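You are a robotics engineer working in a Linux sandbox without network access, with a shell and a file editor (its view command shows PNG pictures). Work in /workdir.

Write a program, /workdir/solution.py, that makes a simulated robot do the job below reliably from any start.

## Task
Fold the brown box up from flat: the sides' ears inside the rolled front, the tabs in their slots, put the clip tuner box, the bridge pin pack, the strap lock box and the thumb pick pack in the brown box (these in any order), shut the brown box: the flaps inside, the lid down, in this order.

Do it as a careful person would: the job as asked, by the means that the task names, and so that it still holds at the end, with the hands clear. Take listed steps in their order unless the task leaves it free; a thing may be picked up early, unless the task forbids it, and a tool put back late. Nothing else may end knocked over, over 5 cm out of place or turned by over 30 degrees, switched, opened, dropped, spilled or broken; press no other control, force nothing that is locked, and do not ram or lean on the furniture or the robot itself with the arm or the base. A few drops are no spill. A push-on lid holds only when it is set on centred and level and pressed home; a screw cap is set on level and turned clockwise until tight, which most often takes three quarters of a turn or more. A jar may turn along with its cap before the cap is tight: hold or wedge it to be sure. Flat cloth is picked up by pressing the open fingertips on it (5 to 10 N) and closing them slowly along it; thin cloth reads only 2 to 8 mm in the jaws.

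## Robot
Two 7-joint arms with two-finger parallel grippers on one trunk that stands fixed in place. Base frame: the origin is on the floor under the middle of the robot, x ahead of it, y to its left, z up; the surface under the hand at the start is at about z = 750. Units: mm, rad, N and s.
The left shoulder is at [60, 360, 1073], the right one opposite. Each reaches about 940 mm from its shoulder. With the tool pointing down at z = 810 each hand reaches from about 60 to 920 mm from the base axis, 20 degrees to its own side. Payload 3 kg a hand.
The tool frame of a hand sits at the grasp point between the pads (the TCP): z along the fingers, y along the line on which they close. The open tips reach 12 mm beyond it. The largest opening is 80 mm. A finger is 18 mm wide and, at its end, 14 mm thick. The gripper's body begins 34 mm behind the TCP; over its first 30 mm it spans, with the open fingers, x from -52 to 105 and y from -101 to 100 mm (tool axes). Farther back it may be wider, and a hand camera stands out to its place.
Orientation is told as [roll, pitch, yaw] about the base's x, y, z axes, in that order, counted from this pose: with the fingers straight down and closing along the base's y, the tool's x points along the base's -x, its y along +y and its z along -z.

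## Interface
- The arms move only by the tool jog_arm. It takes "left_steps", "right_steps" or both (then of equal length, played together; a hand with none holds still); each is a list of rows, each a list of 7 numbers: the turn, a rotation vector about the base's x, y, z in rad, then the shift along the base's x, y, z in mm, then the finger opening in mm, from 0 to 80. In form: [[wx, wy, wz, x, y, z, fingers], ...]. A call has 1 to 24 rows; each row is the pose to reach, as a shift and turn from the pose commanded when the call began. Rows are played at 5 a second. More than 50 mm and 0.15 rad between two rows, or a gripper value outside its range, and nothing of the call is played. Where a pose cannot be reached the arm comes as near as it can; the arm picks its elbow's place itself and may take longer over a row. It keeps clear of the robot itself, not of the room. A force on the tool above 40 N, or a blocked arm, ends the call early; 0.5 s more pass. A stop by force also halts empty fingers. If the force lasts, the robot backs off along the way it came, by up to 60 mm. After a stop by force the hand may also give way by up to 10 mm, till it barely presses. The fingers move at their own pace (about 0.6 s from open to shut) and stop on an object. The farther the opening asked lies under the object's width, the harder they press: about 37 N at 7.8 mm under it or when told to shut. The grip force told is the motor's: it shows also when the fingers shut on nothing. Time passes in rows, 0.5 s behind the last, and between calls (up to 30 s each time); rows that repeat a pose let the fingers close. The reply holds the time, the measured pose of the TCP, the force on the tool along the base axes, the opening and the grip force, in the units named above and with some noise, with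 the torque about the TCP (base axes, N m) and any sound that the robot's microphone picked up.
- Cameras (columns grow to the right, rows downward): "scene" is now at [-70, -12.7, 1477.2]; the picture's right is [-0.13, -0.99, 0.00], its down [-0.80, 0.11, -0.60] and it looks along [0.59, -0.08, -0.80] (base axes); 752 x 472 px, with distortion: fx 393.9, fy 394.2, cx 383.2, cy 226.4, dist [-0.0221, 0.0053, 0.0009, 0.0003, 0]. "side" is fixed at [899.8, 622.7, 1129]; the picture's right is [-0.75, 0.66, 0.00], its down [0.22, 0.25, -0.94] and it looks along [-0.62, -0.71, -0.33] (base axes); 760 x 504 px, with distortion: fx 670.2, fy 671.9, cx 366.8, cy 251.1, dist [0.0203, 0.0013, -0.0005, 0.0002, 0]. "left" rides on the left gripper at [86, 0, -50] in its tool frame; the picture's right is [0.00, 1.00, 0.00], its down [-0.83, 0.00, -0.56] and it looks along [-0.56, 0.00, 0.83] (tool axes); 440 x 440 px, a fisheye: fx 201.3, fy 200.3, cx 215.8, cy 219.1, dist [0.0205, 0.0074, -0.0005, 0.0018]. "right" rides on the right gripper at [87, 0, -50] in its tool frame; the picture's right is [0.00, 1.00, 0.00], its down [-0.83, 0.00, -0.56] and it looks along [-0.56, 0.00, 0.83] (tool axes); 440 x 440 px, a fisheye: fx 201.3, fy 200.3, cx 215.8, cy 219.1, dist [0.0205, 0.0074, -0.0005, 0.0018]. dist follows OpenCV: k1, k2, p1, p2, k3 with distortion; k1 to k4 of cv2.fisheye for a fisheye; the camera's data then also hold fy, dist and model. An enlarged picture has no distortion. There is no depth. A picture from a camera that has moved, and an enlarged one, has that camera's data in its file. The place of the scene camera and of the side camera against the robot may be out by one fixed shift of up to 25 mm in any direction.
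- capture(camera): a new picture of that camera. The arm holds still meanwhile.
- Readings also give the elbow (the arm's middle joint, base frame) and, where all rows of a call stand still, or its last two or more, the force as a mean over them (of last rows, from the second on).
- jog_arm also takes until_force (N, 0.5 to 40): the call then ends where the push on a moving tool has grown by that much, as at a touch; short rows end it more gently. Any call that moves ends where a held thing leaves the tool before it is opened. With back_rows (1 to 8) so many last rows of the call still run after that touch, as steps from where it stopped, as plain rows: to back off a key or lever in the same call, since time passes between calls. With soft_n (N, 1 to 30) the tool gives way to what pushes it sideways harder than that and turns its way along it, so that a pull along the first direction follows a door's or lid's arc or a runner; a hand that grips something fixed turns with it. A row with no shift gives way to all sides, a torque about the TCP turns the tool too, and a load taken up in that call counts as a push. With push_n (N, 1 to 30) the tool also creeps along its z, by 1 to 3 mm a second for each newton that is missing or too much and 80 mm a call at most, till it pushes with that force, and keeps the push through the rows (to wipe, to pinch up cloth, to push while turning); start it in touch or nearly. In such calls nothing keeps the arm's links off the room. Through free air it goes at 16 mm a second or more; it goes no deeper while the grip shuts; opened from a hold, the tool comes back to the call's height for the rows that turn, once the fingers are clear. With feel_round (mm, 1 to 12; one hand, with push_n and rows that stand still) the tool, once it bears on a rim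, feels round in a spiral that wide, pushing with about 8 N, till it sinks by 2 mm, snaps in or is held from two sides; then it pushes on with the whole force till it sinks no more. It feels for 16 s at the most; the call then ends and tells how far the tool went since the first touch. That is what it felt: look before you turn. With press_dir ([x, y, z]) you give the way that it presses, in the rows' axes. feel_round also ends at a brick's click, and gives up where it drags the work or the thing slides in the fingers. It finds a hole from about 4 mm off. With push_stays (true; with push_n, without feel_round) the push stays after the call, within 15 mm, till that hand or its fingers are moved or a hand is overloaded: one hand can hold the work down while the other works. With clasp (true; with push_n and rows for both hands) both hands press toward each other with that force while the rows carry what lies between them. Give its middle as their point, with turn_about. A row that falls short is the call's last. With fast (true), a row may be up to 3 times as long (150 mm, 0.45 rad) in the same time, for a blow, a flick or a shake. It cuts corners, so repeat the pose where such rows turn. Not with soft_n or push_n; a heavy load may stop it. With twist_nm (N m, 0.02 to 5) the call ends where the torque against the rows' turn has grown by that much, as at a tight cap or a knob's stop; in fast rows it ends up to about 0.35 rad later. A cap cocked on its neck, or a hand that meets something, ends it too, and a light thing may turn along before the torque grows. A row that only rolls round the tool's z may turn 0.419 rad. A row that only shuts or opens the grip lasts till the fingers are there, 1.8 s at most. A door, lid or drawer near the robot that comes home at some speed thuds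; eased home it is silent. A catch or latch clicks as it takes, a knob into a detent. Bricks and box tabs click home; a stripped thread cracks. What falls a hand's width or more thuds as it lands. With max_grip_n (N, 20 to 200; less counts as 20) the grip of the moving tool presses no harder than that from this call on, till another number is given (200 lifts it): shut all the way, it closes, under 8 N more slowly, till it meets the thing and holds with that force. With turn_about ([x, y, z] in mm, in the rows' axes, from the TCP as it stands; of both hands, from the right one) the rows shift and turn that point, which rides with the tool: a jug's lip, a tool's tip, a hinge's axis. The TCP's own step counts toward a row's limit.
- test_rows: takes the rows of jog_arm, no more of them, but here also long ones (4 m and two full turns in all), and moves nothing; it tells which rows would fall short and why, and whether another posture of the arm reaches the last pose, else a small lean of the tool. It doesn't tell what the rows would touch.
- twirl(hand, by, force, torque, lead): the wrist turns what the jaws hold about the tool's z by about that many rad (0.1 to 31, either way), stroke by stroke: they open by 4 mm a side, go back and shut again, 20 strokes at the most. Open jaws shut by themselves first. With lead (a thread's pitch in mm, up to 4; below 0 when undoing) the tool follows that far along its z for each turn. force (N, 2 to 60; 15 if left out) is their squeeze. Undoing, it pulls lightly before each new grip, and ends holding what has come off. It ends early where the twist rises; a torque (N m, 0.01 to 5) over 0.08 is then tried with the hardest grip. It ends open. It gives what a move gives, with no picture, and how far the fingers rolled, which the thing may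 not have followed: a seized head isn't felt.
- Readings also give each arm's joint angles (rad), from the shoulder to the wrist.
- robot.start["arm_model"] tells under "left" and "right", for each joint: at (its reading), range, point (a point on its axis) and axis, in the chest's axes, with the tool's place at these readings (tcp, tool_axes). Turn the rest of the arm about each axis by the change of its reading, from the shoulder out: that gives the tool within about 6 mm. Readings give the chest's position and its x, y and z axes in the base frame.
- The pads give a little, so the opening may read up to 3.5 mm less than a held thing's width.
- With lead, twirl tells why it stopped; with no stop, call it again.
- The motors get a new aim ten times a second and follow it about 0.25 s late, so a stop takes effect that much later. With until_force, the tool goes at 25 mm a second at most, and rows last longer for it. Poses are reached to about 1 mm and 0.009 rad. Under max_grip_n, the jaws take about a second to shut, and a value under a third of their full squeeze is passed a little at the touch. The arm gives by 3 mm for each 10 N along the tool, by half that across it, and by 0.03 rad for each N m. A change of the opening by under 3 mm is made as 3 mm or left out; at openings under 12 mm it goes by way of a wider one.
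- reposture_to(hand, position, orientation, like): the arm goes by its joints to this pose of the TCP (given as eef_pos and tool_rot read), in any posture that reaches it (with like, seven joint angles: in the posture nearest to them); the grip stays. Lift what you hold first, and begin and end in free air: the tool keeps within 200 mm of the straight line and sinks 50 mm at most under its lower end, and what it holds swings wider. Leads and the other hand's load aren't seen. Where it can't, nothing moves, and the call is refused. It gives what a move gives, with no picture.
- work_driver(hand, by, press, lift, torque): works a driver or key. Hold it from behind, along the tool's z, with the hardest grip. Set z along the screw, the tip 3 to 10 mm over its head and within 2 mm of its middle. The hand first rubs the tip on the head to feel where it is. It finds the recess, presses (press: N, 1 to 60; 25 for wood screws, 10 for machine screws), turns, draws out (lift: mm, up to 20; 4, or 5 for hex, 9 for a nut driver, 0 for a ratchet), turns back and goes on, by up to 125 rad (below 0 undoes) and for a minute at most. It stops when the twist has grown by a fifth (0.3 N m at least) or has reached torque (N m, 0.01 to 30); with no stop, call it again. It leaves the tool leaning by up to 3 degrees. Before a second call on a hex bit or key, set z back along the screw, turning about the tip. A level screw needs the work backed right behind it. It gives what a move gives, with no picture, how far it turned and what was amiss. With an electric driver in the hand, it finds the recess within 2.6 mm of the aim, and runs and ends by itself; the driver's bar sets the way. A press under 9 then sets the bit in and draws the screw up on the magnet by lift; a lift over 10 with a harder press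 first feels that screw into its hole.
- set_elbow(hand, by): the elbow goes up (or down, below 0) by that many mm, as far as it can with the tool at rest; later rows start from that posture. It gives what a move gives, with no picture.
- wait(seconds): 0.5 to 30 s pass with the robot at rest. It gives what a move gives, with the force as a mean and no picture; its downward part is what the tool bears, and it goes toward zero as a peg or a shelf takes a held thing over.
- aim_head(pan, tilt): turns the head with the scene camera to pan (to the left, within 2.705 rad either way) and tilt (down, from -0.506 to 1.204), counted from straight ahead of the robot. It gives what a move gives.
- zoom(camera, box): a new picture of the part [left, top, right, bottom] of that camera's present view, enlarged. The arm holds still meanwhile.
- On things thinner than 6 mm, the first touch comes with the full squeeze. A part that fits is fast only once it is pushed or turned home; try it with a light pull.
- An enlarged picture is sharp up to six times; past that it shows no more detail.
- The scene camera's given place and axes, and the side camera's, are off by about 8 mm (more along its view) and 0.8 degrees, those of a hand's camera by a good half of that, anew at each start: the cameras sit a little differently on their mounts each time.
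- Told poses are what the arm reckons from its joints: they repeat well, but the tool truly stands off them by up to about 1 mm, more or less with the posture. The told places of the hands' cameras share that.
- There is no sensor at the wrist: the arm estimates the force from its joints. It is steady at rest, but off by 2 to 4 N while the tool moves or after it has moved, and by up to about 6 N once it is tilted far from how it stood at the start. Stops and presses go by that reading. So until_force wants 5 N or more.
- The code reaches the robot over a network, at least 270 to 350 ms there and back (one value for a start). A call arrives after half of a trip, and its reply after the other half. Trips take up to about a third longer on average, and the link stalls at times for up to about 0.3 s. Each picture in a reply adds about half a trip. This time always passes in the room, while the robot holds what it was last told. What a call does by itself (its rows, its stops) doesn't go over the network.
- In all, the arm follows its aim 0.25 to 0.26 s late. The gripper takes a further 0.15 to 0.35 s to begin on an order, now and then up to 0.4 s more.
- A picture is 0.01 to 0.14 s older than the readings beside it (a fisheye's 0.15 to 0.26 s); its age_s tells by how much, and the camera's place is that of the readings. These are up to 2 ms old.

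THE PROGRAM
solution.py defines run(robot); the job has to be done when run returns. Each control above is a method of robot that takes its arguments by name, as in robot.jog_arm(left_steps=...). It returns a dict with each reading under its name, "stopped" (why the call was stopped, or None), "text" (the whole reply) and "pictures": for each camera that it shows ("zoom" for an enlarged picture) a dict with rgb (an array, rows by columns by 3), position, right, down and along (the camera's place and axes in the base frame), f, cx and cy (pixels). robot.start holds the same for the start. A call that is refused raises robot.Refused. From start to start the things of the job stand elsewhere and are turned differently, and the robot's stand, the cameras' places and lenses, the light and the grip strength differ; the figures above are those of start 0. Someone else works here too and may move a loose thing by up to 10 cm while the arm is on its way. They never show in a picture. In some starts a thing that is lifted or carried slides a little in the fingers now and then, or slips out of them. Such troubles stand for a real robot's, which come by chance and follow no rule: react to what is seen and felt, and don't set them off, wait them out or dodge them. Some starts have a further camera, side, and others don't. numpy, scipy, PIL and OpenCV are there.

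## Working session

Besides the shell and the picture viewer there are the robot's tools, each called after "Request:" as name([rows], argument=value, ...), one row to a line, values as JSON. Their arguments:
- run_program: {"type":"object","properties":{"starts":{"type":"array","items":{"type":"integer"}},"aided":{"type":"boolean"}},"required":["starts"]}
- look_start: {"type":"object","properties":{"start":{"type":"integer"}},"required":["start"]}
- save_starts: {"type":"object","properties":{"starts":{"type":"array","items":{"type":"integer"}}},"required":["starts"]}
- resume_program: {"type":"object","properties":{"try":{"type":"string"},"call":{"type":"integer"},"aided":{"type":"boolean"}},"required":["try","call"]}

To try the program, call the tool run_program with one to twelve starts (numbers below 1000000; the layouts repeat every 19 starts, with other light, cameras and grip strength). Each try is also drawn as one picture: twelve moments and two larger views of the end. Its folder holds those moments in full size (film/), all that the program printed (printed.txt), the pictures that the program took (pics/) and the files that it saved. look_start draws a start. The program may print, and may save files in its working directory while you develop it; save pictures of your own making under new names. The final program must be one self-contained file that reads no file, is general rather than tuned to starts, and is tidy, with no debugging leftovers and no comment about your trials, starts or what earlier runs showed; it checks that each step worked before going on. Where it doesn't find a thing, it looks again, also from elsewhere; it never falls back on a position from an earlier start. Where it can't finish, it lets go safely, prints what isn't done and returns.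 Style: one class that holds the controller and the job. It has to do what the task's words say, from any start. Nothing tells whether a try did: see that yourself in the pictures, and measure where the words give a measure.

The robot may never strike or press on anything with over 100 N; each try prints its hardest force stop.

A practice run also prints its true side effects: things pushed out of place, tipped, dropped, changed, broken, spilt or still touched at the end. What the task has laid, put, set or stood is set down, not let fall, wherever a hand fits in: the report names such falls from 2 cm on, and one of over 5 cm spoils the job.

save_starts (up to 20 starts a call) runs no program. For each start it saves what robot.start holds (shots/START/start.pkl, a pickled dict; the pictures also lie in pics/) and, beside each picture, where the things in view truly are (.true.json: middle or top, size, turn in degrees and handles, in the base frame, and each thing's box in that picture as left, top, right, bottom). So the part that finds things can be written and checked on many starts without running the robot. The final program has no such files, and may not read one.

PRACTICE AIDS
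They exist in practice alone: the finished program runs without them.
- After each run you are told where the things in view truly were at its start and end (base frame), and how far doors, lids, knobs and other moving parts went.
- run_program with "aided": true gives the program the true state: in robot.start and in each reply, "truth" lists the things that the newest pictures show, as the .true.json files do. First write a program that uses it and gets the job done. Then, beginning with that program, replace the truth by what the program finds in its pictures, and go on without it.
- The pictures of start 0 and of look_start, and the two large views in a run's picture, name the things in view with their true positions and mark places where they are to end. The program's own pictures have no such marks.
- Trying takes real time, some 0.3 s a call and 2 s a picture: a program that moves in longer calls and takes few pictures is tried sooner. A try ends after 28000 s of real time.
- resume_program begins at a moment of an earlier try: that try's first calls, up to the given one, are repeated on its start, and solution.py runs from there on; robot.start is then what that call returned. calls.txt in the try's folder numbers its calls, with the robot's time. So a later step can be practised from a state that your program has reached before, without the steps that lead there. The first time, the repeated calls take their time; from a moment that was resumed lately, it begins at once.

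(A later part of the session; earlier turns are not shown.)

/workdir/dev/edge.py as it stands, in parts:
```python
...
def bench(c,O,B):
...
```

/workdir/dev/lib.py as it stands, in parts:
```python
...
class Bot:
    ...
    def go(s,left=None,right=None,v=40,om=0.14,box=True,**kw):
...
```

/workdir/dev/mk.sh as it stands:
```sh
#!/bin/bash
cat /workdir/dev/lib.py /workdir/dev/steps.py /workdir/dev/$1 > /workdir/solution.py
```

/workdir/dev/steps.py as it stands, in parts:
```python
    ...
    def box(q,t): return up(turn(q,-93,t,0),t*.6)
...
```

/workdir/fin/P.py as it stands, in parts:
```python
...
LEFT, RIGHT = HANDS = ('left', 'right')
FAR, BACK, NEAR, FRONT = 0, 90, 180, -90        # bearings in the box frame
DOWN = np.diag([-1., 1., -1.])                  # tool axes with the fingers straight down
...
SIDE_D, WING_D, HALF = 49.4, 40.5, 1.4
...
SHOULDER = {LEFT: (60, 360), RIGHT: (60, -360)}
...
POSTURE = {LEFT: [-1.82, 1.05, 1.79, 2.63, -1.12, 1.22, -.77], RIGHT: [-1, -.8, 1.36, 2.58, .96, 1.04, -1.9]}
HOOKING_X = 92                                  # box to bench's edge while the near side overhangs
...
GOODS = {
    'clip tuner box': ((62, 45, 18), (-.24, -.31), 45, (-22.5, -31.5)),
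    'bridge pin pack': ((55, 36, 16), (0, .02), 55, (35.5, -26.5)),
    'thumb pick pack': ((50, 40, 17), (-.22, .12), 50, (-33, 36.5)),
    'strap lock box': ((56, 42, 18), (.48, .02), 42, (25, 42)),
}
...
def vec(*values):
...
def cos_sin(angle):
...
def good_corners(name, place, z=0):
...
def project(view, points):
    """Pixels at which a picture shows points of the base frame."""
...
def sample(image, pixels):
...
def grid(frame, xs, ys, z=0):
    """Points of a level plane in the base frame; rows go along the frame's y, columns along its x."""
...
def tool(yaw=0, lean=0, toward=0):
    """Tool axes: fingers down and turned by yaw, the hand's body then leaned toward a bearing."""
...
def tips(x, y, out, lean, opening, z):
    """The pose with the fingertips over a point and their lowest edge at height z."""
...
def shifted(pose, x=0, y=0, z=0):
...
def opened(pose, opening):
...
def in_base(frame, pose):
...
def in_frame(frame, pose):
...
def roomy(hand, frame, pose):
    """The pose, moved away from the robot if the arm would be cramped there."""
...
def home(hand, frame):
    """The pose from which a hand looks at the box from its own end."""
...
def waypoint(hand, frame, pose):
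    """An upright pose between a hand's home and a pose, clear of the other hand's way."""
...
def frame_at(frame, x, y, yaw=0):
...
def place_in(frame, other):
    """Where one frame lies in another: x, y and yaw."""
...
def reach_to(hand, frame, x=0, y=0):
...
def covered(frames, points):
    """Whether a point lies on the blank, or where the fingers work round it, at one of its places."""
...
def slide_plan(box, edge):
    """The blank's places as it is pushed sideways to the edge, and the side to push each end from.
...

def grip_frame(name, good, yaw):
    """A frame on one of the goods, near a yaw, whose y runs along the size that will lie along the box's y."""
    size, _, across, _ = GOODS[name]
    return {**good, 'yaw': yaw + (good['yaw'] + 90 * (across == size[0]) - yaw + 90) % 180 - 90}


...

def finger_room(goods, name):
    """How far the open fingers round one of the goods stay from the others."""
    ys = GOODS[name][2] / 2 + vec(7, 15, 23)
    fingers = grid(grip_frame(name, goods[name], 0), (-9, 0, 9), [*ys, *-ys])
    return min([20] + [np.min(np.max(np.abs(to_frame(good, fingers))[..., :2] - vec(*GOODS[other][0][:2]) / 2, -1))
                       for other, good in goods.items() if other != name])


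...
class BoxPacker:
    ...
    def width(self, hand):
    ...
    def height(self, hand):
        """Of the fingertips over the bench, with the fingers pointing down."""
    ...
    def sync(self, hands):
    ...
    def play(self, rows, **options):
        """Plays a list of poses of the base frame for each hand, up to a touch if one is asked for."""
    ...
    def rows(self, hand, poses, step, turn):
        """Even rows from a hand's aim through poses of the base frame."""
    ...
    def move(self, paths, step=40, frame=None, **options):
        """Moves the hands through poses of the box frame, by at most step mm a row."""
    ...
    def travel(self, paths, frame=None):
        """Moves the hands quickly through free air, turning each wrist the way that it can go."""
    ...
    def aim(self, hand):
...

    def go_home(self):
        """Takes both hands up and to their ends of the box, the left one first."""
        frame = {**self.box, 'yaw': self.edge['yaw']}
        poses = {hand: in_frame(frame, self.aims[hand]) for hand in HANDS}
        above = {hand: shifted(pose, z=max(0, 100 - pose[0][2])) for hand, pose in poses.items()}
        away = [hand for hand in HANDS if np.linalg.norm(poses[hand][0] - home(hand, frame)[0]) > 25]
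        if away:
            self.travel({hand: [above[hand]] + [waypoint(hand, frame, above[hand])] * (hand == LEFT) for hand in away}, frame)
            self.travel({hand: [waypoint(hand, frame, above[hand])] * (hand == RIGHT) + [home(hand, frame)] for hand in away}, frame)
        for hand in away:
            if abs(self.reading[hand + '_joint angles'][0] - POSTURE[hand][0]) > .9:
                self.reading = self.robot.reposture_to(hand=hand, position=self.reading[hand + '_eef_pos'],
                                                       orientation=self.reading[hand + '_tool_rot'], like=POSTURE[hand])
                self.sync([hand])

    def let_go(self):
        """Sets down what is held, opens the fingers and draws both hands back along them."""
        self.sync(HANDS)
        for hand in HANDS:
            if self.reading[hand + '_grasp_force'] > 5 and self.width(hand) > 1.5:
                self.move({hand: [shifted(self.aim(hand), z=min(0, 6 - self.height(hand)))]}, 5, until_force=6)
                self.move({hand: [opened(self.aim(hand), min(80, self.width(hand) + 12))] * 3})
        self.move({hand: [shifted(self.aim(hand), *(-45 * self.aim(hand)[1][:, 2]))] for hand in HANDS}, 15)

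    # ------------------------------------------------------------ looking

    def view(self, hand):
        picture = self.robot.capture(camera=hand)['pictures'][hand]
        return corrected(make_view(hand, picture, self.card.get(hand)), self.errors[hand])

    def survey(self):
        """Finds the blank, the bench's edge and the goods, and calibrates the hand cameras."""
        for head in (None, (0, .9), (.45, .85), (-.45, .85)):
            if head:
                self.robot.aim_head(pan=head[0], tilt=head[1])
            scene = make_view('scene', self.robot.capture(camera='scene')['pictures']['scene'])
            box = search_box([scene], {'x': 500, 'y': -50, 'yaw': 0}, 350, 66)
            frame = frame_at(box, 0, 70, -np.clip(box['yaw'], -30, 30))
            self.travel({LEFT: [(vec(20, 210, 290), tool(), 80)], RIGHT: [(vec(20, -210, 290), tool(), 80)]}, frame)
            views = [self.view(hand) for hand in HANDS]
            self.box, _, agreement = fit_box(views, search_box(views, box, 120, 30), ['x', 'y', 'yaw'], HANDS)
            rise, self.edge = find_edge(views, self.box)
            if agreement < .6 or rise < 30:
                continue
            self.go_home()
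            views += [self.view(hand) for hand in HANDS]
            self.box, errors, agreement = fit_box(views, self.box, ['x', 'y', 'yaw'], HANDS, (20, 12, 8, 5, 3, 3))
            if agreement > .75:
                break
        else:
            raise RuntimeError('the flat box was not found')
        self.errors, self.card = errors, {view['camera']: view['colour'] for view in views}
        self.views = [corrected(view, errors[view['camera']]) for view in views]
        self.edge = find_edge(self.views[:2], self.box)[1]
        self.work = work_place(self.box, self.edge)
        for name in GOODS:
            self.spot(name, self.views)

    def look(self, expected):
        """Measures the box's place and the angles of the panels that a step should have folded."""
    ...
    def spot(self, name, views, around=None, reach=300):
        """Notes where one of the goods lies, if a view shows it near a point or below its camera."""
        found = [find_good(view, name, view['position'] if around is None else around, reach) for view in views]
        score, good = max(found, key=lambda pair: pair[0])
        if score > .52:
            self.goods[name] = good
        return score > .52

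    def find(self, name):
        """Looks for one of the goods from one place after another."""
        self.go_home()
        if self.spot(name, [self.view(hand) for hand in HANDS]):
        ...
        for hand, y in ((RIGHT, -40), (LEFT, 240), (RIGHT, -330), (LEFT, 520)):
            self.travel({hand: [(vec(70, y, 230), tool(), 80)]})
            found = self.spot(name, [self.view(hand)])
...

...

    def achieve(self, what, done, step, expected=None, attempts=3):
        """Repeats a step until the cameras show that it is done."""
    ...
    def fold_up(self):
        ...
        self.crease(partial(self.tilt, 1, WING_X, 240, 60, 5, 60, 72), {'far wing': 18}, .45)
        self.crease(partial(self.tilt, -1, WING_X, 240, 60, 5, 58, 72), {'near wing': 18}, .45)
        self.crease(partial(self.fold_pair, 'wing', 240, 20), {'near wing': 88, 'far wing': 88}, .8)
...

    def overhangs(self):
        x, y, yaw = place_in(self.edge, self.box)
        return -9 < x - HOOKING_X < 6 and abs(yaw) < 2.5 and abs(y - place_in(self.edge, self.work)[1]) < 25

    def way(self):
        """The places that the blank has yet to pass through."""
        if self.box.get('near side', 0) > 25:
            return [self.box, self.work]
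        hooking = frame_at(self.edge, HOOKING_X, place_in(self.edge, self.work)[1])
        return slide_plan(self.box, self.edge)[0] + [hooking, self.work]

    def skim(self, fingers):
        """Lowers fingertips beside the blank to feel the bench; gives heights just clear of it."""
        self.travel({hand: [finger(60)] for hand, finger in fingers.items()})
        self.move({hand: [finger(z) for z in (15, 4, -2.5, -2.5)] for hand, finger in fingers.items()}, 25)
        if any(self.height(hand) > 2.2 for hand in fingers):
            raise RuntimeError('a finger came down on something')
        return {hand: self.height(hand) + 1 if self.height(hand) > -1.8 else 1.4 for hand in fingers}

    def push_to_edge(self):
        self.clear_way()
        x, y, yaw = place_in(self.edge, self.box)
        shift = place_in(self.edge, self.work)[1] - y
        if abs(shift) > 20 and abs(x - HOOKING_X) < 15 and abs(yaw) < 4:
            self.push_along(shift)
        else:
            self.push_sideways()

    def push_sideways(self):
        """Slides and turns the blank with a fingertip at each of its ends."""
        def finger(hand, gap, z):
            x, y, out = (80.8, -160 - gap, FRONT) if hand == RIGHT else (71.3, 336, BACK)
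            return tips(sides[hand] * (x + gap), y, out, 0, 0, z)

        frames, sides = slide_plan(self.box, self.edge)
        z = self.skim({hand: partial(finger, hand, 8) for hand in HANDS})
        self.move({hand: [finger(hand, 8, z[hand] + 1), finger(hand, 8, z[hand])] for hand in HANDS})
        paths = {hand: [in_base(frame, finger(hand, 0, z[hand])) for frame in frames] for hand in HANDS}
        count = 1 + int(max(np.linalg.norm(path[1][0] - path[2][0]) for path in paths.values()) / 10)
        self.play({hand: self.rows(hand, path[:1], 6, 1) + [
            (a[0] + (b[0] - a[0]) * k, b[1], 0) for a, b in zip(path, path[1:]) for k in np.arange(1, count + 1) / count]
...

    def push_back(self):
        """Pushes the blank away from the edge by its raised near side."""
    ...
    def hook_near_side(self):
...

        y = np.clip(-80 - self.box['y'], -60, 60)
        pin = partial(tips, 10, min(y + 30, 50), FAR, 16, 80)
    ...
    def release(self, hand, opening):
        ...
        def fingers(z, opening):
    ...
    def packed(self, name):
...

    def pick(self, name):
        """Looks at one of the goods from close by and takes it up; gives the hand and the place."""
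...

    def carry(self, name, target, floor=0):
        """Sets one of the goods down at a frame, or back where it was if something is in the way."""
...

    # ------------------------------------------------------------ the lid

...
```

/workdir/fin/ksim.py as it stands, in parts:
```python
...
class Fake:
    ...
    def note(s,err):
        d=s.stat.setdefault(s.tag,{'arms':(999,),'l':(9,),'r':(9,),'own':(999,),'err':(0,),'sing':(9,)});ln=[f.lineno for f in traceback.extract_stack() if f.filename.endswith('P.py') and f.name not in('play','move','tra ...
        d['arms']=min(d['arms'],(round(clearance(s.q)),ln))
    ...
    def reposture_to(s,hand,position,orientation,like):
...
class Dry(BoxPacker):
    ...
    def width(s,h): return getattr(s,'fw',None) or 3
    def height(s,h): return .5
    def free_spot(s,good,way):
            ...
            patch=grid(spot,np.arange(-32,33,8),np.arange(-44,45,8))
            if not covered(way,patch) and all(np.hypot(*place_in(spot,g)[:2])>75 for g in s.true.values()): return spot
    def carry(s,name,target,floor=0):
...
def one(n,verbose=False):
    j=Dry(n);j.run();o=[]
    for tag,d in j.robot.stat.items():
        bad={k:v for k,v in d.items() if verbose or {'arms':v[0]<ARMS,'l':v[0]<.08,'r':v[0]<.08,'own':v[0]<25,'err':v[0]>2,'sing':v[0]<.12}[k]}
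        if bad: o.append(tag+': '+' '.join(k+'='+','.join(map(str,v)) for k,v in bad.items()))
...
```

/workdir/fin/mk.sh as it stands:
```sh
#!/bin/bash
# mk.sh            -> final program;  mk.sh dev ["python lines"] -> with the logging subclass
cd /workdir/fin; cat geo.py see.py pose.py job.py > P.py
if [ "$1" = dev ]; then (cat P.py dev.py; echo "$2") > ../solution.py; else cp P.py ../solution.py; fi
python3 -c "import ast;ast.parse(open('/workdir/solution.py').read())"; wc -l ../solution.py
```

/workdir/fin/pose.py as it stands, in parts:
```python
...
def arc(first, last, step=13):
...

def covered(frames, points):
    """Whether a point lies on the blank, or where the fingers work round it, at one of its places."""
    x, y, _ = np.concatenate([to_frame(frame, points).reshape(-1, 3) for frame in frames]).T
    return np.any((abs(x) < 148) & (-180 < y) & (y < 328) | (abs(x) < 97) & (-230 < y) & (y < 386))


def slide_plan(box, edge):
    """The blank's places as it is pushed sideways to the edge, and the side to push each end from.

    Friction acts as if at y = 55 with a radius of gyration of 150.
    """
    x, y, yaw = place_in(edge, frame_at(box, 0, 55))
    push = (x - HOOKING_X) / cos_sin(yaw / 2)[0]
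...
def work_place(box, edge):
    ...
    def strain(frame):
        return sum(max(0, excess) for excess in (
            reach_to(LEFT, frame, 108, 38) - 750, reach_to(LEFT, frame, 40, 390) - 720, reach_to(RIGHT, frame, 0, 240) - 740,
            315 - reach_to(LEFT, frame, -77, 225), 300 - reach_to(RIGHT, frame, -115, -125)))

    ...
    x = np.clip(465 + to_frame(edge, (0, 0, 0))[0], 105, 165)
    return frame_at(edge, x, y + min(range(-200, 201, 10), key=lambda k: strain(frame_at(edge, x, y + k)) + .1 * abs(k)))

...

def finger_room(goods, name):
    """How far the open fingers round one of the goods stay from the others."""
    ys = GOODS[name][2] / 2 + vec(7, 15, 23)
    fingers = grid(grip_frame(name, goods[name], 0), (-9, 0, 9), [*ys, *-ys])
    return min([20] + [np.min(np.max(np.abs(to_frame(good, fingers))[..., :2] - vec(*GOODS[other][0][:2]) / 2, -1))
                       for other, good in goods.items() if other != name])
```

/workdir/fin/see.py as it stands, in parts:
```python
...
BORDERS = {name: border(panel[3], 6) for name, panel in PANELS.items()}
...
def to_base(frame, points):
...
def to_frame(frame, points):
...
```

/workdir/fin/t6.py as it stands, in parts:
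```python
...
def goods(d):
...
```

```bash
cd /workdir/fin; python3 - <<'EOF'
s=open('pose.py').read()
a=s.index("def grip_frame");
s=s[:a]+'''def lengthwise_shift(box, edge, work):
    """How far the blank has to be pushed along itself to end up level with its work place."""
    return place_in(slide_plan(box, edge)[0][-1], work)[1] / cos_sin(box['yaw'] - edge['yaw'])[0]


def needed_lean(hand, place):
    """How far a hand has to lean away from its shoulder to reach a place on the bench."""
    return np.interp(reach_to(hand, place), (235, 315, 760, 840), (28, 0, 0, -20))


def grip_frame(name, good, yaw, lean=0):
    """A frame on one of the goods, near a yaw, in which the fingers close along y.

    An upright hand takes it by the size that will lie along the box's y, a leaning one by either size.
    """
    (length, width, _), _, across, _ = GOODS[name]
    quarters = min((k for k in range(-6, 7) if lean or (width, length)[k % 2] == across),
                   key=lambda k: abs(good['yaw'] + 90 * k - yaw))
    return {**good, 'yaw': good['yaw'] + 90 * quarters, 'lean': lean, 'across': (width, length)[quarters % 2]}


def over_good(grip, z, opening):
    """In a grip frame, the pose that holds one of the goods at height z."""
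    return vec(0, 0, 19 + z), tool(0, grip['lean'], FAR), opening


'''+s[s.index("def finger_room"):]
open('pose.py','w').write(s)

s=open('job.py').read()
a=s.index("    def go_home");b=s.index("    # ------------------------------------------------------------ looking")
s=s[:a]+'''    def go_home(self):
        """Takes both hands up and to their ends of the box, the left one first, and resets the elbows."""
        frame = {**self.box, 'yaw': self.edge['yaw']}
        poses = {hand: in_frame(frame, self.aims[hand]) for hand in HANDS}
        above = {hand: shifted(pose, z=max(0, 100 - pose[0][2])) for hand, pose in poses.items()}
        away = [hand for hand in HANDS if np.linalg.norm(poses[hand][0] - home(hand, frame)[0]) > 25]
        with suppress(RuntimeError):
            if away:
                ways = {hand: [waypoint(hand, frame, above[hand])] for hand in away}
                self.travel({hand: [above[hand]] + ways[hand] * (hand == LEFT) for hand in away}, frame)
                self.travel({hand: ways[hand] * (hand == RIGHT) + [home(hand, frame)] for hand in away}, frame)
        for hand in HANDS:
            place, axes, _ = in_base(frame, home(hand, frame))
            drift = np.abs(vec(*self.reading[hand + '_joint angles']) - POSTURE[hand])
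            if self.height(hand) < 60:
                raise RuntimeError(f'the {hand} hand does not come free')
            if drift[1] > .15 or drift[2] > .7 or np.linalg.norm(self.aims[hand][0] - place) > 30:
                self.reading = self.robot.reposture_to(
                    hand=hand, position=place.tolist(), like=POSTURE[hand],
                    orientation=Rotation.from_matrix(axes @ DOWN).as_euler('xyz').tolist())
                self.sync([hand])

    def let_go(self):
        """Sets down what is held, opens the fingers and draws both hands back along them."""
        self.sync(HANDS)
        for hand in HANDS:
            with suppress(RuntimeError):
                if self.reading[hand + '_grasp_force'] > 5 and self.width(hand) > 1.5:
                    self.move({hand: [shifted(self.aim(hand), z=min(0, 6 - self.height(hand)))]}, 5, until_force=6)
                    self.move({hand: [opened(self.aim(hand), min(80, self.width(hand) + 12))] * 3})
        for hand in HANDS[::-1]:
            with suppress(RuntimeError):
                free = shifted(self.aim(hand), -20 * (self.height(hand) < -2))
                self.move({hand: [free, shifted(free, *(-45 * free[1][:, 2]))]}, 15)

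'''+s[b:]
s=s.replace("self.travel({LEFT: [(vec(20, 210, 290), tool(), 80)], RIGHT: [(vec(20, -210, 290), tool(), 80)]}, frame)",
"self.travel({hand: [roomy(hand, frame, (vec(20, y, 290), tool(), 80))]\n                         for hand, y in ((LEFT, 210), (RIGHT, -210))}, frame)")
s=s.replace("score > .52","score > .6")
s=s.replace("self.travel({hand: [(vec(70, y, 230), tool(), 80)]})","self.travel({hand: [roomy(hand, self.box, (vec(70, y, 230), tool(), 80))]})")

a=s.index("    def overhangs");b=s.index("    def push_back")
s=s[:a]+'''    def overhangs(self):
        x, _, yaw = place_in(self.edge, self.box)
        return -12 < x - HOOKING_X < 6 and abs(yaw) < 2.5 and abs(place_in(self.box, self.work)[1]) < 35

    def way(self):
        """The places that the blank has yet to pass through."""
        if self.box.get('near side', 0) > 25:
            return [self.box, self.work]
        level = frame_at(self.box, 0, lengthwise_shift(self.box, self.edge, self.work))
        return [self.box, *slide_plan(level, self.edge)[0], self.work]

    def skim(self, fingers):
        """Lowers fingertips beside the blank to feel the bench; gives heights just clear of it."""
        self.travel({hand: [finger(50)] for hand, finger in fingers.items()})
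        self.move({hand: [finger(z) for z in (15, 5, 2, .5, -1, -2, -2)] for hand, finger in fingers.items()}, 25)
        if any(self.height(hand) > 2.2 for hand in fingers):
            raise RuntimeError('a finger came down on something')
        return {hand: self.height(hand) + 1 if self.height(hand) > -1.3 else 1.4 for hand in fingers}

    def push_to_edge(self):
        self.clear_way()
        shift = lengthwise_shift(self.box, self.edge, self.work)
        if abs(shift) > 22 and place_in(self.edge, frame_at(self.box, 0, shift))[0] > 60:
            self.push_along(shift)
        else:
            self.push_sideways()

    def push_sideways(self):
        """Slides and turns the blank with two fingertips far apart on its outline."""
        def finger(hand, gap, z):
            x, y = {(RIGHT, 1): (80.8, -160), (RIGHT, -1): (126.8, -70),
                    (LEFT, 1): (71.3, 336), (LEFT, -1): (114.2, 205)}[hand, sides[hand]]
            return tips(sides[hand] * (x + gap), y - gap * (hand == RIGHT), FRONT if hand == RIGHT else BACK, 0, 0, z)

        frames, sides = slide_plan(self.box, self.edge)
        z = self.skim({hand: partial(finger, hand, 8) for hand in HANDS})
        self.move({hand: [finger(hand, 8, z[hand] + 1), finger(hand, 8, z[hand])] for hand in HANDS})
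        paths = {hand: [in_base(frame, finger(hand, 0, z[hand])) for frame in frames] for hand in HANDS}
        count = 1 + int(max(np.linalg.norm(path[1][0] - path[2][0]) for path in paths.values()) / 10)
        self.play({hand: self.rows(hand, path[:1], 6, 1) + [
            (a[0] + (b[0] - a[0]) * k, b[1], 0) for a, b in zip(path, path[1:]) for k in np.arange(1, count + 1) / count]
            for hand, path in paths.items()})
        self.box.update(frames[-1])
        self.move({hand: [finger(hand, 6, z[hand] + 3), finger(hand, 6, 40)] for hand in HANDS}, 30)

    def push_along(self, shift):
        """Slides the blank lengthwise with two fingertips on its end."""
        hand, end, out = (RIGHT, -209.3, FRONT) if shift > 0 else (LEFT, 364.8, BACK)
        start = partial(tips, 0, end - 8 * np.sign(shift), out, 0, 60)
        z = self.skim({hand: start})[hand]
        last = tips(0, end + shift, out, 0, 60, z)
        self.move({hand: [start(z + 1), start(z), last, shifted(last, y=-6 * np.sign(shift), z=3)]}, 10)
        self.box.update(frame_at(self.box, 0, shift))

'''+s[b:]
s=s.replace("y = np.clip(-80 - self.box['y'], -60, 60)","y = np.clip(-40 - self.box['y'], -40, 60)")
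s=s.replace("WING_X, 240, 60, 5, 58, 72)","WING_X, 225, 60, 5, 58, 62)")

a=s.index("    def pick(");b=s.index("    # ------------------------------------------------------------ the lid")
s=s[:a]+'''    def hand_for(self, good):
        return RIGHT if place_in(self.box, good)[1] < 80 else LEFT

    def pick(self, name):
        """Looks at one of the goods from close by and takes it up; gives the hand and its grip."""
        good = self.goods.pop(name)
        hand = self.hand_for(good)
        lean, yaw = needed_lean(hand, good), self.edge['yaw'] / 2 + (45 if hand == RIGHT else -45)
        if lean:
            yaw = np.degrees(np.arctan2(good['y'] - SHOULDER[hand][1], good['x'] - SHOULDER[hand][0]))
        grip = grip_frame(name, good, yaw, lean)
        self.travel({hand: [over_good(grip, 61, 80)]}, grip)
        if not self.spot(name, [self.view(hand)], (good['x'], good['y']), 130):
            raise RuntimeError(f'the {name} does not lie where it was seen')
        if np.hypot(*place_in(good, self.goods[name])[:2]) > 25:
            raise RuntimeError(f'the {name} has moved')
        grip = grip_frame(name, self.goods.pop(name), grip['yaw'], lean)
        self.move({hand: [over_good(grip, 26, grip['across'] + 14)] * 2}, frame=grip)
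        if not self.lower(hand, grip, 0, grip['across'] + 14, 4):
            raise RuntimeError('a finger came down on something')
        self.move({hand: [over_good(grip, 0, 0)] * 3}, frame=grip)
        if abs(self.width(hand) - grip['across'] + 1) > 5:
            raise RuntimeError(f'the {name} is not between the fingers')
        self.move({hand: [over_good(grip, 61, 0)]}, frame=grip)
        return hand, grip

    def lower(self, hand, grip, z, opening, slack):
        """Goes down over a grip frame until a touch; tells whether the hand came within slack of height z."""
        for _ in range(2):
            self.move({hand: [over_good(grip, z, opening)]}, 5, grip, until_force=8)
            if self.height(hand) < over_good(grip, z, 0)[0][2] - 12 + slack:
                return True
        return False

    def carry(self, name, target, floor=0):
        """Sets one of the goods down at a frame, or back where it was if something is in the way."""
        hand, origin = self.pick(name)
        for grip, z in (({**origin, **target}, floor), (origin, 0)):
            self.travel({hand: [over_good(grip, 61, 0)]}, grip)
            if self.width(hand) < 20:
                raise RuntimeError(f'the {name} slipped out')
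            if self.lower(hand, grip, z - 3, 0, 12):
                break
            self.move({hand: [over_good(grip, 61, 0)]}, frame=grip)
        else:
            raise RuntimeError(f'the {name} cannot be set down')
        self.release(hand, grip['across'] + 6)
        self.goods[name] = frame_at(grip, 0, 0, 90 * (grip['across'] == GOODS[name][0][0]))
        return hand

    def put_in(self, name):
        """Sets one of the goods into its place in the box, by way of a better spot if it lies awkwardly."""
        if name not in self.goods:
            self.find(name)
        good = self.goods[name]
        if needed_lean(self.hand_for(good), good):
            self.carry(name, self.free_spot(good, [self.box]))
            return
        hand = self.carry(name, frame_at(self.box, *GOODS[name][3]), 2 * HALF)
        self.travel({hand: [(vec(60, 0, 150), tool(), 80)]})
        view = self.view(hand)
        for inside in [other for other in GOODS if self.packed(other)]:
            del self.goods[inside]
            self.spot(inside, [view], (self.box['x'], self.box['y']), 80)

    def clear_way(self):
        """Sets aside the goods that lie where the blank or the fingers have to go."""
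        for _ in range(6):
            for name in GOODS:
                self.spot(name, self.views)
            way = self.way()
            blocking = [name for name, good in self.goods.items() if covered(way, good_corners(name, good))]
            if not blocking:
                return
            name = max(blocking, key=partial(finger_room, self.goods))
            self.carry(name, self.free_spot(self.goods[name], way))
            self.go_home()
            self.look({})

    def free_spot(self, good, way):
        """The patch of bare bench, off the blank's way and in easy reach, that is nearest to one of the goods."""
        spots = [frame_at(self.edge, x, y) for x in range(50, 300, 15) for y in range(-600, 750, 15)]
        for spot in sorted(spots, key=lambda spot: np.hypot(*place_in(good, spot)[:2])):
            patch = grid(spot, np.arange(-40, 41, 4), np.arange(-52, 53, 4))
            if (325 < reach_to(self.hand_for(good), spot) < 750 and not covered(way, patch[2:-2, 1:-1])
                    and max(sample(view['wood'], project(view, patch)).mean() for view in self.views) > .97):
                return spot
        raise RuntimeError('there is no free room on the bench')

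'''+s[b:]
open('job.py','w').write(s)

s=open('ksim.py').read()
s=s.replace("if not covered(way,patch) and all(","if 325<reach_to(s.hand_for(good),spot)<750 and not covered(way,patch) and all(")
a=s.index("    def carry");b=s.index("    def achieve")
s=s[:a]+'''    def lower(s,hand,grip,*a): s.fw=grip['across'];super().lower(hand,grip,*a);return True
    def carry(s,name,target,floor=0):
        tag=s.robot.tag;s.robot.tag=tag if floor else 'park';h=super().carry(name,target,floor);s.fw=None;s.true[name]=s.goods[name];s.go_home() if not floor else 0;s.robot.tag=tag;return h
'''+s[b:]
s=s.replace("def height(s,h): return .5","def height(s,h): return max(.5,super().height(h))")
s=s.replace("[f.lineno for f in traceback.extract_stack() if f.filename.endswith('P.py') and f.name not in('play','move','travel','enter','grip','release','skim')][-1]","[f.name[:8]+str(f.lineno) for f in traceback.extract_stack() if f.filename.endswith('P.py') and f.name not in('play','move','travel')][-1]")
s=s.replace("'l':v[0]<.08,'r':v[0]<.08","'l':v[0]<.04,'r':v[0]<.04").replace("'sing':v[0]<.12","'sing':v[0]<.05").replace("for tag,d in j.robot.stat.items():","for tag,d in j.robot.stat.items():\n        if tag=='start': continue")
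open('ksim.py','w').write(s)
EOF
./mk.sh dev; export OMP_NUM_THREADS=1; time python3 ksim.py
```

```text
1427 ../solution.py/workdir/fin/ksim.py:29: RuntimeWarning: divide by zero encountered in scalar divide
  H=J.T@np.linalg.inv(J@J.T+1e-3*np.eye(6));d=H@(e*min(1,.12/k))
multiprocessing.pool.RemoteTraceback: 
"""
Traceback (most recent call last):
  File "/workdir/fin/ksim.py", line 94, in one
    j=Dry(n);j.run();o=[]
             ~~~~~^^
  File "/workdir/fin/P.py", line 846, in run
    jobs[0][1]()
    ~~~~~~~~~~^^
  File "/workdir/fin/P.py", line 858, in fold_up
    self.achieve("bring the blank to the bench's edge", self.overhangs, self.push_to_edge, attempts=6)
    ~~~~~~~~~~~~^^^^^^^^^^^^^^^^^^^^^^^^^^^^^^^^^^^^^^^^^^^^^^^^^^^^^^^^^^^^^^^^^^^^^^^^^^^^^^^^^^^^^^
  File "/workdir/fin/ksim.py", line 92, in achieve
    s.robot.tag=('pack' if 'pack' in what else what.replace('fold the ','').replace('the ','')[:14])+str(list((expected or {'':''}).values())[0]);super().achieve(what,done,step,expected,attempts)
                                                                                                                                                  ~~~~~~~~~~~~~~~^^^^^^^^^^^^^^^^^^^^^^^^^^^^^^^^^^
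  File "/workdir/fin/P.py", line 821, in achieve
    step()
    ~~~~^^
  File "/workdir/fin/P.py", line 912, in push_to_edge
    self.clear_way()
    ~~~~~~~~~~~~~~^^
  File "/workdir/fin/P.py", line 1212, in clear_way
    self.carry(name, self.free_spot(self.goods[name], way))
    ~~~~~~~~~~^^^^^^^^^^^^^^^^^^^^^^^^^^^^^^^^^^^^^^^^^^^^^
  File "/workdir/fin/ksim.py", line 90, in carry
    tag=s.robot.tag;s.robot.tag=tag if floor else 'park';h=super().carry(name,target,floor);s.fw=None;s.true[name]=s.goods[name];s.go_home() if not floor else 0;s.robot.tag=tag;return h
                                                           ~~~~~~~~~~~~~^^^^^^^^^^^^^^^^^^^
  File "/workdir/fin/P.py", line 1174, in carry
    for grip, z in (({**origin, **target}, floor), (origin, 0)):
                     ^^^^^^^^^^^^^^^^^^^^
TypeError: 'NoneType' object is not a mapping
"""

The above exception was the direct cause of the following exception:

Traceback (most recent call last):
  File "/workdir/fin/ksim.py", line 105, in <module>
    for r in p.starmap(one,[(n,v) for n in L]): print(r)
             ~~~~~~~~~^^^^^^^^^^^^^^^^^^^^^^^^
TypeError: 'NoneType' object is not a mapping

real	1m20.480s
user	2m31.889s
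sys	0m0.680s
```

```bash
cd /workdir/fin; python3 - <<'EOF'
s=open('pose.py').read()
a=s.index("def covered");b=s.index("def slide_plan")
s=s[:a]+'''def covered(frames, points):
    """Whether a point lies on the flat blank, or close beside it, at one of its places."""
    x, y, _ = np.concatenate([to_frame(frame, points).reshape(-1, 3) for frame in frames]).T
    return np.any((abs(x) < 126) & (-158 < y) & (y < 312) | (abs(x) < 100) & (-208 < y) & (y < 364))


def with_room(frame):
    """Places of the blank that together cover the room which the fingers need round it."""
    return [frame_at(frame, x, y) for x in (-22, 22) for y in (-22, 22)]


'''+s[b:]
s=s.replace('''def grip_frame(''','''def outward_yaw(hand, place):
    return np.degrees(np.arctan2(place['y'] - SHOULDER[hand][1], place['x'] - SHOULDER[hand][0]))


def grip_frame(''')
open('pose.py','w').write(s)
s=open('job.py').read()
s=s.replace('''            return [self.box, self.work]
        level = frame_at(self.box, 0, lengthwise_shift(self.box, self.edge, self.work))
        return [self.box, *slide_plan(level, self.edge)[0], self.work]
''','''            return with_room(self.box) + with_room(self.work) * (self.box.get('far side', 0) < 5)
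        shift = lengthwise_shift(self.box, self.edge, self.work)
        return [frame_at(self.box, 0, np.clip(-shift, -22, 22)), self.box,
                *slide_plan(frame_at(self.box, 0, shift), self.edge)[0], *with_room(self.work)]
''')
s=s.replace('''        lean, yaw = needed_lean(hand, good), self.edge['yaw'] / 2 + (45 if hand == RIGHT else -45)
        if lean:
            yaw = np.degrees(np.arctan2(good['y'] - SHOULDER[hand][1], good['x'] - SHOULDER[hand][0]))
        grip = grip_frame(name, good, yaw, lean)
''','''        lean = needed_lean(hand, good)
        grip = grip_frame(name, good, outward_yaw(hand, good) if lean else 45 if hand == RIGHT else -45, lean)
''')
s=s.replace("self.free_spot(good, [self.box])","self.free_spot(good, with_room(self.box))")
a=s.index("    def free_spot");b=s.index("    # ------------------------------------------------------------ the lid")
s=s[:a]+'''    def free_spot(self, good, way):
        """A patch of bare bench near one of the goods that is off the blank's way and no harder to reach."""
        hand = self.hand_for(good)
        lean = needed_lean(hand, good)
        spots = [frame_at(self.edge, x, y) for x in range(50, 300, 15) for y in range(-600, 750, 15)]
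        spots = [{**spot, 'yaw': outward_yaw(hand, spot)} if needed_lean(hand, spot) else spot for spot in spots
                 if min(0, lean) <= needed_lean(hand, spot) <= max(0, lean) and self.hand_for(spot) == hand]
        for spot in sorted(spots, key=lambda spot: np.hypot(*place_in(good, spot)[:2])
                           + 500 * (not 330 < reach_to(hand, spot) < 745)):
            patch = grid(spot, np.arange(-40, 41, 4), np.arange(-52, 53, 4))
            if not covered(way, patch[2:-2, 1:-1]) and self.bare(patch):
                return spot
        raise RuntimeError('there is no free room on the bench')

    def bare(self, points):
        return max(sample(view['wood'], project(view, points)).mean() for view in self.views) > .97

'''+s[b:]
open('job.py','w').write(s)
s=open('ksim.py').read()
a=s.index("    def free_spot");b=s.index("    def lower")
s=s[:a]+'''    def bare(s,p): return to_frame(s.edge,p)[...,0].max()<300 and all(np.abs(to_frame(g,p))[...,:2].max(-1).min()>28 for g in s.true.values())
'''+s[b:]
s=s.replace("min(1,.12/k)","min(1,.12/(k+1e-9))").replace("for r in p.starmap(one,[(n,v) for n in L]): print(r)","for r in p.imap(partial(one,verbose=v),L): print(r,flush=True)")
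open('ksim.py','w').write(s)
EOF
./mk.sh dev; export OMP_NUM_THREADS=1; time python3 ksim.py
```

```text
1442 ../solution.py
0 work(465,-154) t=633 rep=23
   near wing18: arms=9,go_home722
   near front ear84: arms=22,fold_ear1045 sing=-0.06,r,fold_ear1045
   roll front in90: arms=14,roll_fro1100
   near back ear 85: arms=13,fold_ear1045
   pack: arms=-14,put_in1204
1 work(473,-80) t=537 rep=13
   near front ear84: arms=22,fold_ear1045
   roll front in90: arms=14,roll_fro1100
   near back ear 85: arms=20,fold_ear1045
   pack: arms=-3,carry1183
2 work(455,-59) t=617 rep=16
   near front ear84: arms=23,fold_ear1045
   roll front in90: arms=14,roll_fro1100
   near back ear 85: arms=23,fold_ear1045
   pack: arms=1,carry1183
3 work(465,-104) t=586 rep=14
   near front ear84: arms=22,fold_ear1045
   roll front in90: arms=14,roll_fro1100
   near back ear 85: arms=17,fold_ear1045
   pack: arms=-6,carry1183
4 work(427,-68) t=637 rep=18
   near front ear84: arms=23,fold_ear1045
   roll front in90: arms=14,roll_fro1100
   near back ear 85: arms=22,fold_ear1045
   pack: arms=0,carry1183
5 work(382,-23) t=624 rep=15
   roll front in90: arms=14,roll_fro1100
   pack: arms=9,carry1183 r=0.0,3,lower1174
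6 work(465,-31) t=584 rep=13
   roll front in90: arms=14,roll_fro1100
   pack: arms=5,carry1183
7 work(419,-36) t=610 rep=15
   near front ear84: arms=24,fold_ear1045
   roll front in90: arms=14,roll_fro1100
   pack: arms=6,carry1183
8 work(465,-157) t=586 rep=25
   near wing18: arms=8,go_home722
   near front ear84: arms=23,fold_ear1045 sing=-0.06,r,fold_ear1045
   roll front in90: arms=14,roll_fro1100
   near back ear 85: arms=13,fold_ear1045
   pack: arms=-15,put_in1204
9 work(542,-46) t=544 rep=9
   roll front in90: arms=14,roll_fro1100
   near back ear 85: arms=24,fold_ear1045
   pack: arms=0,carry1183
10 work(389,-30) t=662 rep=19
   bring blank to: l=0.0,2,go_home722 err=42,go_home722
   near wing18: l=0.01,4,go_home722
   roll front in90: arms=14,roll_fro1100
   pack: arms=8,carry1183
11 work(465,-124) t=602 rep=18
   near wing18: arms=18,tilt991
   near front ear84: arms=22,fold_ear1045
   roll front in90: arms=14,roll_fro1100
   near back ear 85: arms=15,fold_ear1045
   pack: arms=-9,put_in1204
12 work(401,-40) t=650 rep=16
   near front ear84: arms=24,fold_ear1045
   roll front in90: arms=14,roll_fro1100
   pack: arms=6,carry1183
13 work(452,12) t=586 rep=13
   near wing and 88: arms=24,enter710
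   roll front in90: arms=14,roll_fro1100
   pack: arms=13,carry1183
14 work(428,-67) t=697 rep=22
   bring blank to: l=0.01,4,go_home722
   near front ear84: arms=23,fold_ear1045
   roll front in90: arms=14,roll_fro1100
   near back ear 85: arms=23,fold_ear1045
   pack: arms=1,carry1183
15 work(465,-56) t=581 rep=13
   near front ear84: arms=23,fold_ear1045
   roll front in90: arms=14,roll_fro1100
   near back ear 85: arms=23,fold_ear1045
   pack: arms=1,carry1183
16 work(467,-157) t=101 rep=9
   
17 work(377,-11) t=621 rep=14
   far wing18: r=0.0,2,tilt991
   near wing18: l=0.01,4,enter711 sing=-0.32,l,tilt990
   roll front in90: arms=14,roll_fro1100
   pack: arms=11,carry1183
18 work(396,-33) t=653 rep=21
   roll front in90: arms=14,roll_fro1100
   pack: arms=16,carry1183
Trouble while trying to bring the blank to the bench's edge: there is no free room on the bench
Trouble while trying to bring the blank to the bench's edge: there is no free room on the bench
Trouble while trying to bring the blank to the bench's edge: there is no free room on the bench
Trouble while trying to bring the blank to the bench's edge: there is no free room on the bench
Trouble while trying to bring the blank to the bench's edge: there is no free room on the bench
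Trouble while trying to bring the blank to the bench's edge: there is no free room on the bench
Not done: folding the box up, packing the goods, shutting the box (could not bring the blank to the bench's edge).
real	1m31.201s
user	2m54.403s
sys	0m0.677s
```

```bash
cd /workdir/fin; python3 - <<'EOF'
s=open('pose.py').read()
a=s.index("def covered");b=s.index("def slide_plan")
s=s[:a]+'''def swept(frames):
    """Points of the flat blank at each of its places."""
    outline = np.concatenate([points[::2, 0] for points in BORDERS.values()])
    return np.concatenate([to_base(frame, outline) for frame in frames])


def with_room(frame):
    """Places of the blank that together cover the room which the fingers need round it."""
    return [frame_at(frame, x, y) for x in (-25, 0, 25) for y in (-25, 25)]


def meets(points, frame, length, width):
    """Whether one of the points lies in a rectangle round a frame."""
    return np.any(np.all(np.abs(to_frame(frame, points)[:, :2]) < (length / 2, width / 2), 1))


def beside_blank(hand, side, gap, z):
    """The pose with a fingertip beside the far (side = 1) or near outline of the flat blank."""
    x, y = {(RIGHT, 1): (80.8, -162), (RIGHT, -1): (133.3, -70), (LEFT, 1): (71.3, 336), (LEFT, -1): (120.7, 205)}[hand, side]
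    return tips(side * (x + gap), y, FRONT if hand == RIGHT else BACK, 0, 0, z)


def behind_blank(shift, gap, z):
    """The pose with two fingertips on the end of the flat blank from which it is shifted lengthwise."""
    return tips(0, -209.3 - gap, FRONT, 0, 60, z) if shift > 0 else tips(0, 364.8 + gap, BACK, 0, 60, z)


def fingertips(frame, pose):
    place, axes, opening = pose
    ys = opening / 2 + vec(0, 8, 16)
    return to_base(frame, place + vec(*[(x, y, 12) for x in (-9, 9) for y in (*ys, *-ys)]) @ axes.T)


'''+s[b:]
s=s.replace('''        return sum(max(0, excess) for excess in (''','''        return sum(max(0, excess) ** 2 for excess in (''')
s=s.replace("315 - reach_to(LEFT, frame, -77, 225), 300 - reach_to(RIGHT, frame, -115, -125)","325 - reach_to(LEFT, frame, -77, 225), 297 - reach_to(RIGHT, frame, -115, -125)").replace("+ .1 * abs(k)))","+ 2 * abs(k)))")
a=s.index("def finger_room")
s=s[:a]+'''def finger_room(goods, name):
    """How far the open fingers round one of the goods stay from the others."""
    grip = grip_frame(name, goods[name], 0)
    fingers = fingertips(grip, over_good(grip, 0, grip['across'] + 14))
    return min([20] + [np.min(np.max(np.abs(to_frame(good, fingers))[:, :2] - vec(*GOODS[other][0][:2]) / 2, 1))
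                       for other, good in goods.items() if other != name])
'''
open('pose.py','w').write(s)
s=open('job.py').read()
a=s.index("    def way(");b=s.index("    def skim")
s=s[:a]+'''    def way(self):
        """Points of the bench that the blank or the fingers have yet to pass over."""
        if self.box.get('near side', 0) > 25:
            return swept(with_room(self.box) + with_room(self.work) * ('far side' not in self.box))
        shift = self.shift()
        along = [frame_at(self.box, 0, y) for y in arc(0, shift, 30)]
        across, sides = slide_plan(along[-1], self.edge)
        return np.vstack([swept(along + across + with_room(self.work)),
                          *[fingertips(along[-1], beside_blank(hand, sides[hand], 8, 0)) for hand in HANDS],
                          *[fingertips(self.box, behind_blank(shift, 8, 0))] * bool(shift)])

    def shift(self):
        """How far the blank has to be pushed lengthwise before it is slid to the edge."""
        shift = place_in(slide_plan(self.box, self.edge)[0][-1], self.work)[1]
        return shift * (abs(shift) > 22 and place_in(self.edge, frame_at(self.box, 0, shift))[0] > 60)

'''+s[b:]
a=s.index("        shift = lengthwise_shift(self.box");b=s.index("    def push_back")
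s=s[:a]+'''        if self.shift():
            self.push_along(self.shift())
        else:
            self.push_sideways()

    def push_sideways(self):
        """Slides and turns the blank with two fingertips far apart on its outline."""
        def finger(hand, gap, z):
            return beside_blank(hand, sides[hand], gap, z)

        frames, sides = slide_plan(self.box, self.edge)
        z = self.skim({hand: partial(finger, hand, 8) for hand in HANDS})
        self.move({hand: [finger(hand, 8, z[hand] + 1), finger(hand, 8, z[hand])] for hand in HANDS})
        paths = {hand: [in_base(frame, finger(hand, 0, z[hand])) for frame in frames] for hand in HANDS}
        count = 1 + int(max(np.linalg.norm(path[1][0] - path[2][0]) for path in paths.values()) / 10)
        self.play({hand: self.rows(hand, path[:1], 6, 1) + [
            (a[0] + (b[0] - a[0]) * k, b[1], 0) for a, b in zip(path, path[1:]) for k in np.arange(1, count + 1) / count]
            for hand, path in paths.items()})
        self.box.update(frames[-1])
        self.move({hand: [finger(hand, 6, z[hand] + 3), finger(hand, 6, 40)] for hand in HANDS}, 30)

    def push_along(self, shift):
        """Slides the blank lengthwise with two fingertips on its end."""
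        hand, fingers = RIGHT if shift > 0 else LEFT, partial(behind_blank, shift)
        z = self.skim({hand: partial(fingers, 8)})[hand]
        self.move({hand: [fingers(8, z + 1), fingers(8, z), fingers(-abs(shift), z), fingers(6 - abs(shift), z + 3)]}, 10)
        self.box.update(frame_at(self.box, 0, shift))

'''+s[b:]
s=s.replace("with_room(self.box))\n            return","swept(with_room(self.box)))\n            return")
s=s.replace("if covered(way, good_corners(name, good))]","if meets(way, good, *vec(*GOODS[name][0][:2]) + 10)]")
s=s.replace("""            patch = grid(spot, np.arange(-40, 41, 4), np.arange(-52, 53, 4))
            if not covered(way, patch[2:-2, 1:-1]) and self.bare(patch):
""","""            if not meets(way, spot, 84, 84) and self.bare(grid(spot, np.arange(-40, 41, 4), np.arange(-52, 53, 4))):
""")
s=s.replace("""        above = {hand: shifted(pose, z=max(0, 100 - pose[0][2])) for hand, pose in poses.items()}
""","""        above = {hand: shifted(pose, z=max(0, 100 - pose[0][2])) for hand, pose in poses.items()}
        above[LEFT] = roomy(LEFT, frame, above[LEFT])
""")
s=s.replace("""        self.travel({hand: [over_good(grip, 61, 80)]}, grip)
""","""        aside = in_base(self.box, roomy(RIGHT, self.box, shifted(home(RIGHT, self.box), y=-90)))
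        self.travel({RIGHT: [in_frame(grip, aside)], hand: [over_good(grip, 61, 80)]}, grip)
""")
open('job.py','w').write(s)
s=open('pose.py').read()
a=s.index("def lengthwise_shift");b=s.index("def needed_lean")
open('pose.py','w').write(s[:a]+s[b:])
s=open('ksim.py').read().replace('ARMS=25','ARMS=13')
open('ksim.py','w').write(s)
EOF
./mk.sh dev; export OMP_NUM_THREADS=1; time python3 ksim.py
```

```text
1463 ../solution.py
0 work(465,-184) t=618 rep=22
   near wing18: arms=-11,go_home740
   near front ear84: sing=-0.04,r,fold_ear1066
   near back ear 85: arms=12,fold_ear1066
1 work(473,-80) t=537 rep=13
   
2 work(455,-59) t=617 rep=16
   multiprocessing.pool.RemoteTraceback: 
"""
Traceback (most recent call last):
  File "/workdir/fin/ksim.py", line 90, in one
    j=Dry(n);j.run();o=[]
             ~~~~~^^
  File "/workdir/fin/P.py", line 873, in run
    jobs[0][1]()
    ~~~~~~~~~~^^
  File "/workdir/fin/P.py", line 910, in pack
    self.achieve(f'pack the {name}', partial(self.packed, name), partial(self.put_in, name), attempts=5)
    ~~~~~~~~~~~~^^^^^^^^^^^^^^^^^^^^^^^^^^^^^^^^^^^^^^^^^^^^^^^^^^^^^^^^^^^^^^^^^^^^^^^^^^^^^^^^^^^^^^^^
  File "/workdir/fin/ksim.py", line 88, in achieve
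    s.robot.tag=('pack' if 'pack' in what else what.replace('fold the ','').replace('the ','')[:14])+str(list((expected or {'':''}).values())[0]);super().achieve(what,done,step,expected,attempts)
                                                                                                                                                  ~~~~~~~~~~~~~~~^^^^^^^^^^^^^^^^^^^^^^^^^^^^^^^^^^
  File "/workdir/fin/P.py", line 848, in achieve
    step()
    ~~~~^^
  File "/workdir/fin/P.py", line 1223, in put_in
    self.carry(name, self.free_spot(good, with_room(self.box)))
                     ~~~~~~~~~~~~~~^^^^^^^^^^^^^^^^^^^^^^^^^^^
  File "/workdir/fin/P.py", line 1255, in free_spot
    if not meets(way, spot, 84, 84) and self.bare(grid(spot, np.arange(-40, 41, 4), np.arange(-52, 53, 4))):
           ~~~~~^^^^^^^^^^^^^^^^^^^
  File "/workdir/fin/P.py", line 555, in meets
    return np.any(np.all(np.abs(to_frame(frame, points)[:, :2]) < (length / 2, width / 2), 1))
                                ~~~~~~~~^^^^^^^^^^^^^^^
  File "/workdir/fin/P.py", line 155, in to_frame
    return (np.asarray(points, float) - (frame['x'], frame['y'], BENCH_Z)) @ rz(frame['yaw'])
            ~~~~~~~~~~^^^^^^^^^^^^^^^
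TypeError: float() argument must be a string or a real number, not 'dict'
"""

The above exception was the direct cause of the following exception:

Traceback (most recent call last):
  File "/workdir/fin/ksim.py", line 101, in <module>
    for r in p.imap(partial(one,verbose=v),L): print(r,flush=True)
             ~~~~~~^^^^^^^^^^^^^^^^^^^^^^^^^^
TypeError: float() argument must be a string or a real number, not 'dict'

real	0m18.365s
user	0m35.597s
sys	0m0.229s
```

```bash
cd /workdir/fin; sed -i 's/self.free_spot(good, with_room(self.box)))/self.free_spot(good, swept(with_room(self.box))))/' job.py
sed -i "s/297 - reach_to(RIGHT, frame, -115, -125)))/297 - reach_to(RIGHT, frame, -115, -125), -110 - frame['y']))/" pose.py;./mk.sh dev; export OMP_NUM_THREADS=1; time python3 ksim.py | grep -v '^ *$'
```

```text
1463 ../solution.py
0 work(465,-114) t=647 rep=21
   near wing18: arms=12,tilt1012
1 work(473,-80) t=537 rep=13
2 work(455,-59) t=617 rep=16
3 work(465,-104) t=586 rep=14
4 work(427,-78) t=641 rep=19
   near front ear84: sing=-0.26,r,fold_ear1066
5 work(382,-43) t=621 rep=14
   far wing18: r=0.02,2,tilt1012
   near wing18: l=0.02,4,tilt1011 sing=-0.21,l,tilt1011
6 work(465,-31) t=584 rep=13
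7 work(419,-36) t=606 rep=14
8 work(465,-107) t=569 rep=18
9 work(542,-46) t=544 rep=9
10 work(389,-50) t=657 rep=18
11 work(465,-114) t=602 rep=18
12 work(401,-50) t=585 rep=16
13 work(452,12) t=578 rep=11
14 work(428,-87) t=663 rep=19
   near front ear84: sing=-0.31,r,fold_ear1066
15 work(465,-56) t=560 rep=13
16 work(488,-136) t=101 rep=9
17 work(377,-41) t=621 rep=14
   near wing18: l=0.01,4,tilt1011 sing=-0.23,l,tilt1011
18 work(396,-53) t=706 rep=24
Trouble while trying to bring the blank to the bench's edge: there is no free room on the bench
Trouble while trying to bring the blank to the bench's edge: there is no free room on the bench
Trouble while trying to bring the blank to the bench's edge: there is no free room on the bench
Trouble while trying to bring the blank to the bench's edge: there is no free room on the bench
Trouble while trying to bring the blank to the bench's edge: there is no free room on the bench
Trouble while trying to bring the blank to the bench's edge: there is no free room on the bench
Not done: folding the box up, packing the goods, shutting the box (could not bring the blank to the bench's edge).
real	1m24.869s
user	2m42.664s
sys	0m0.586s
```

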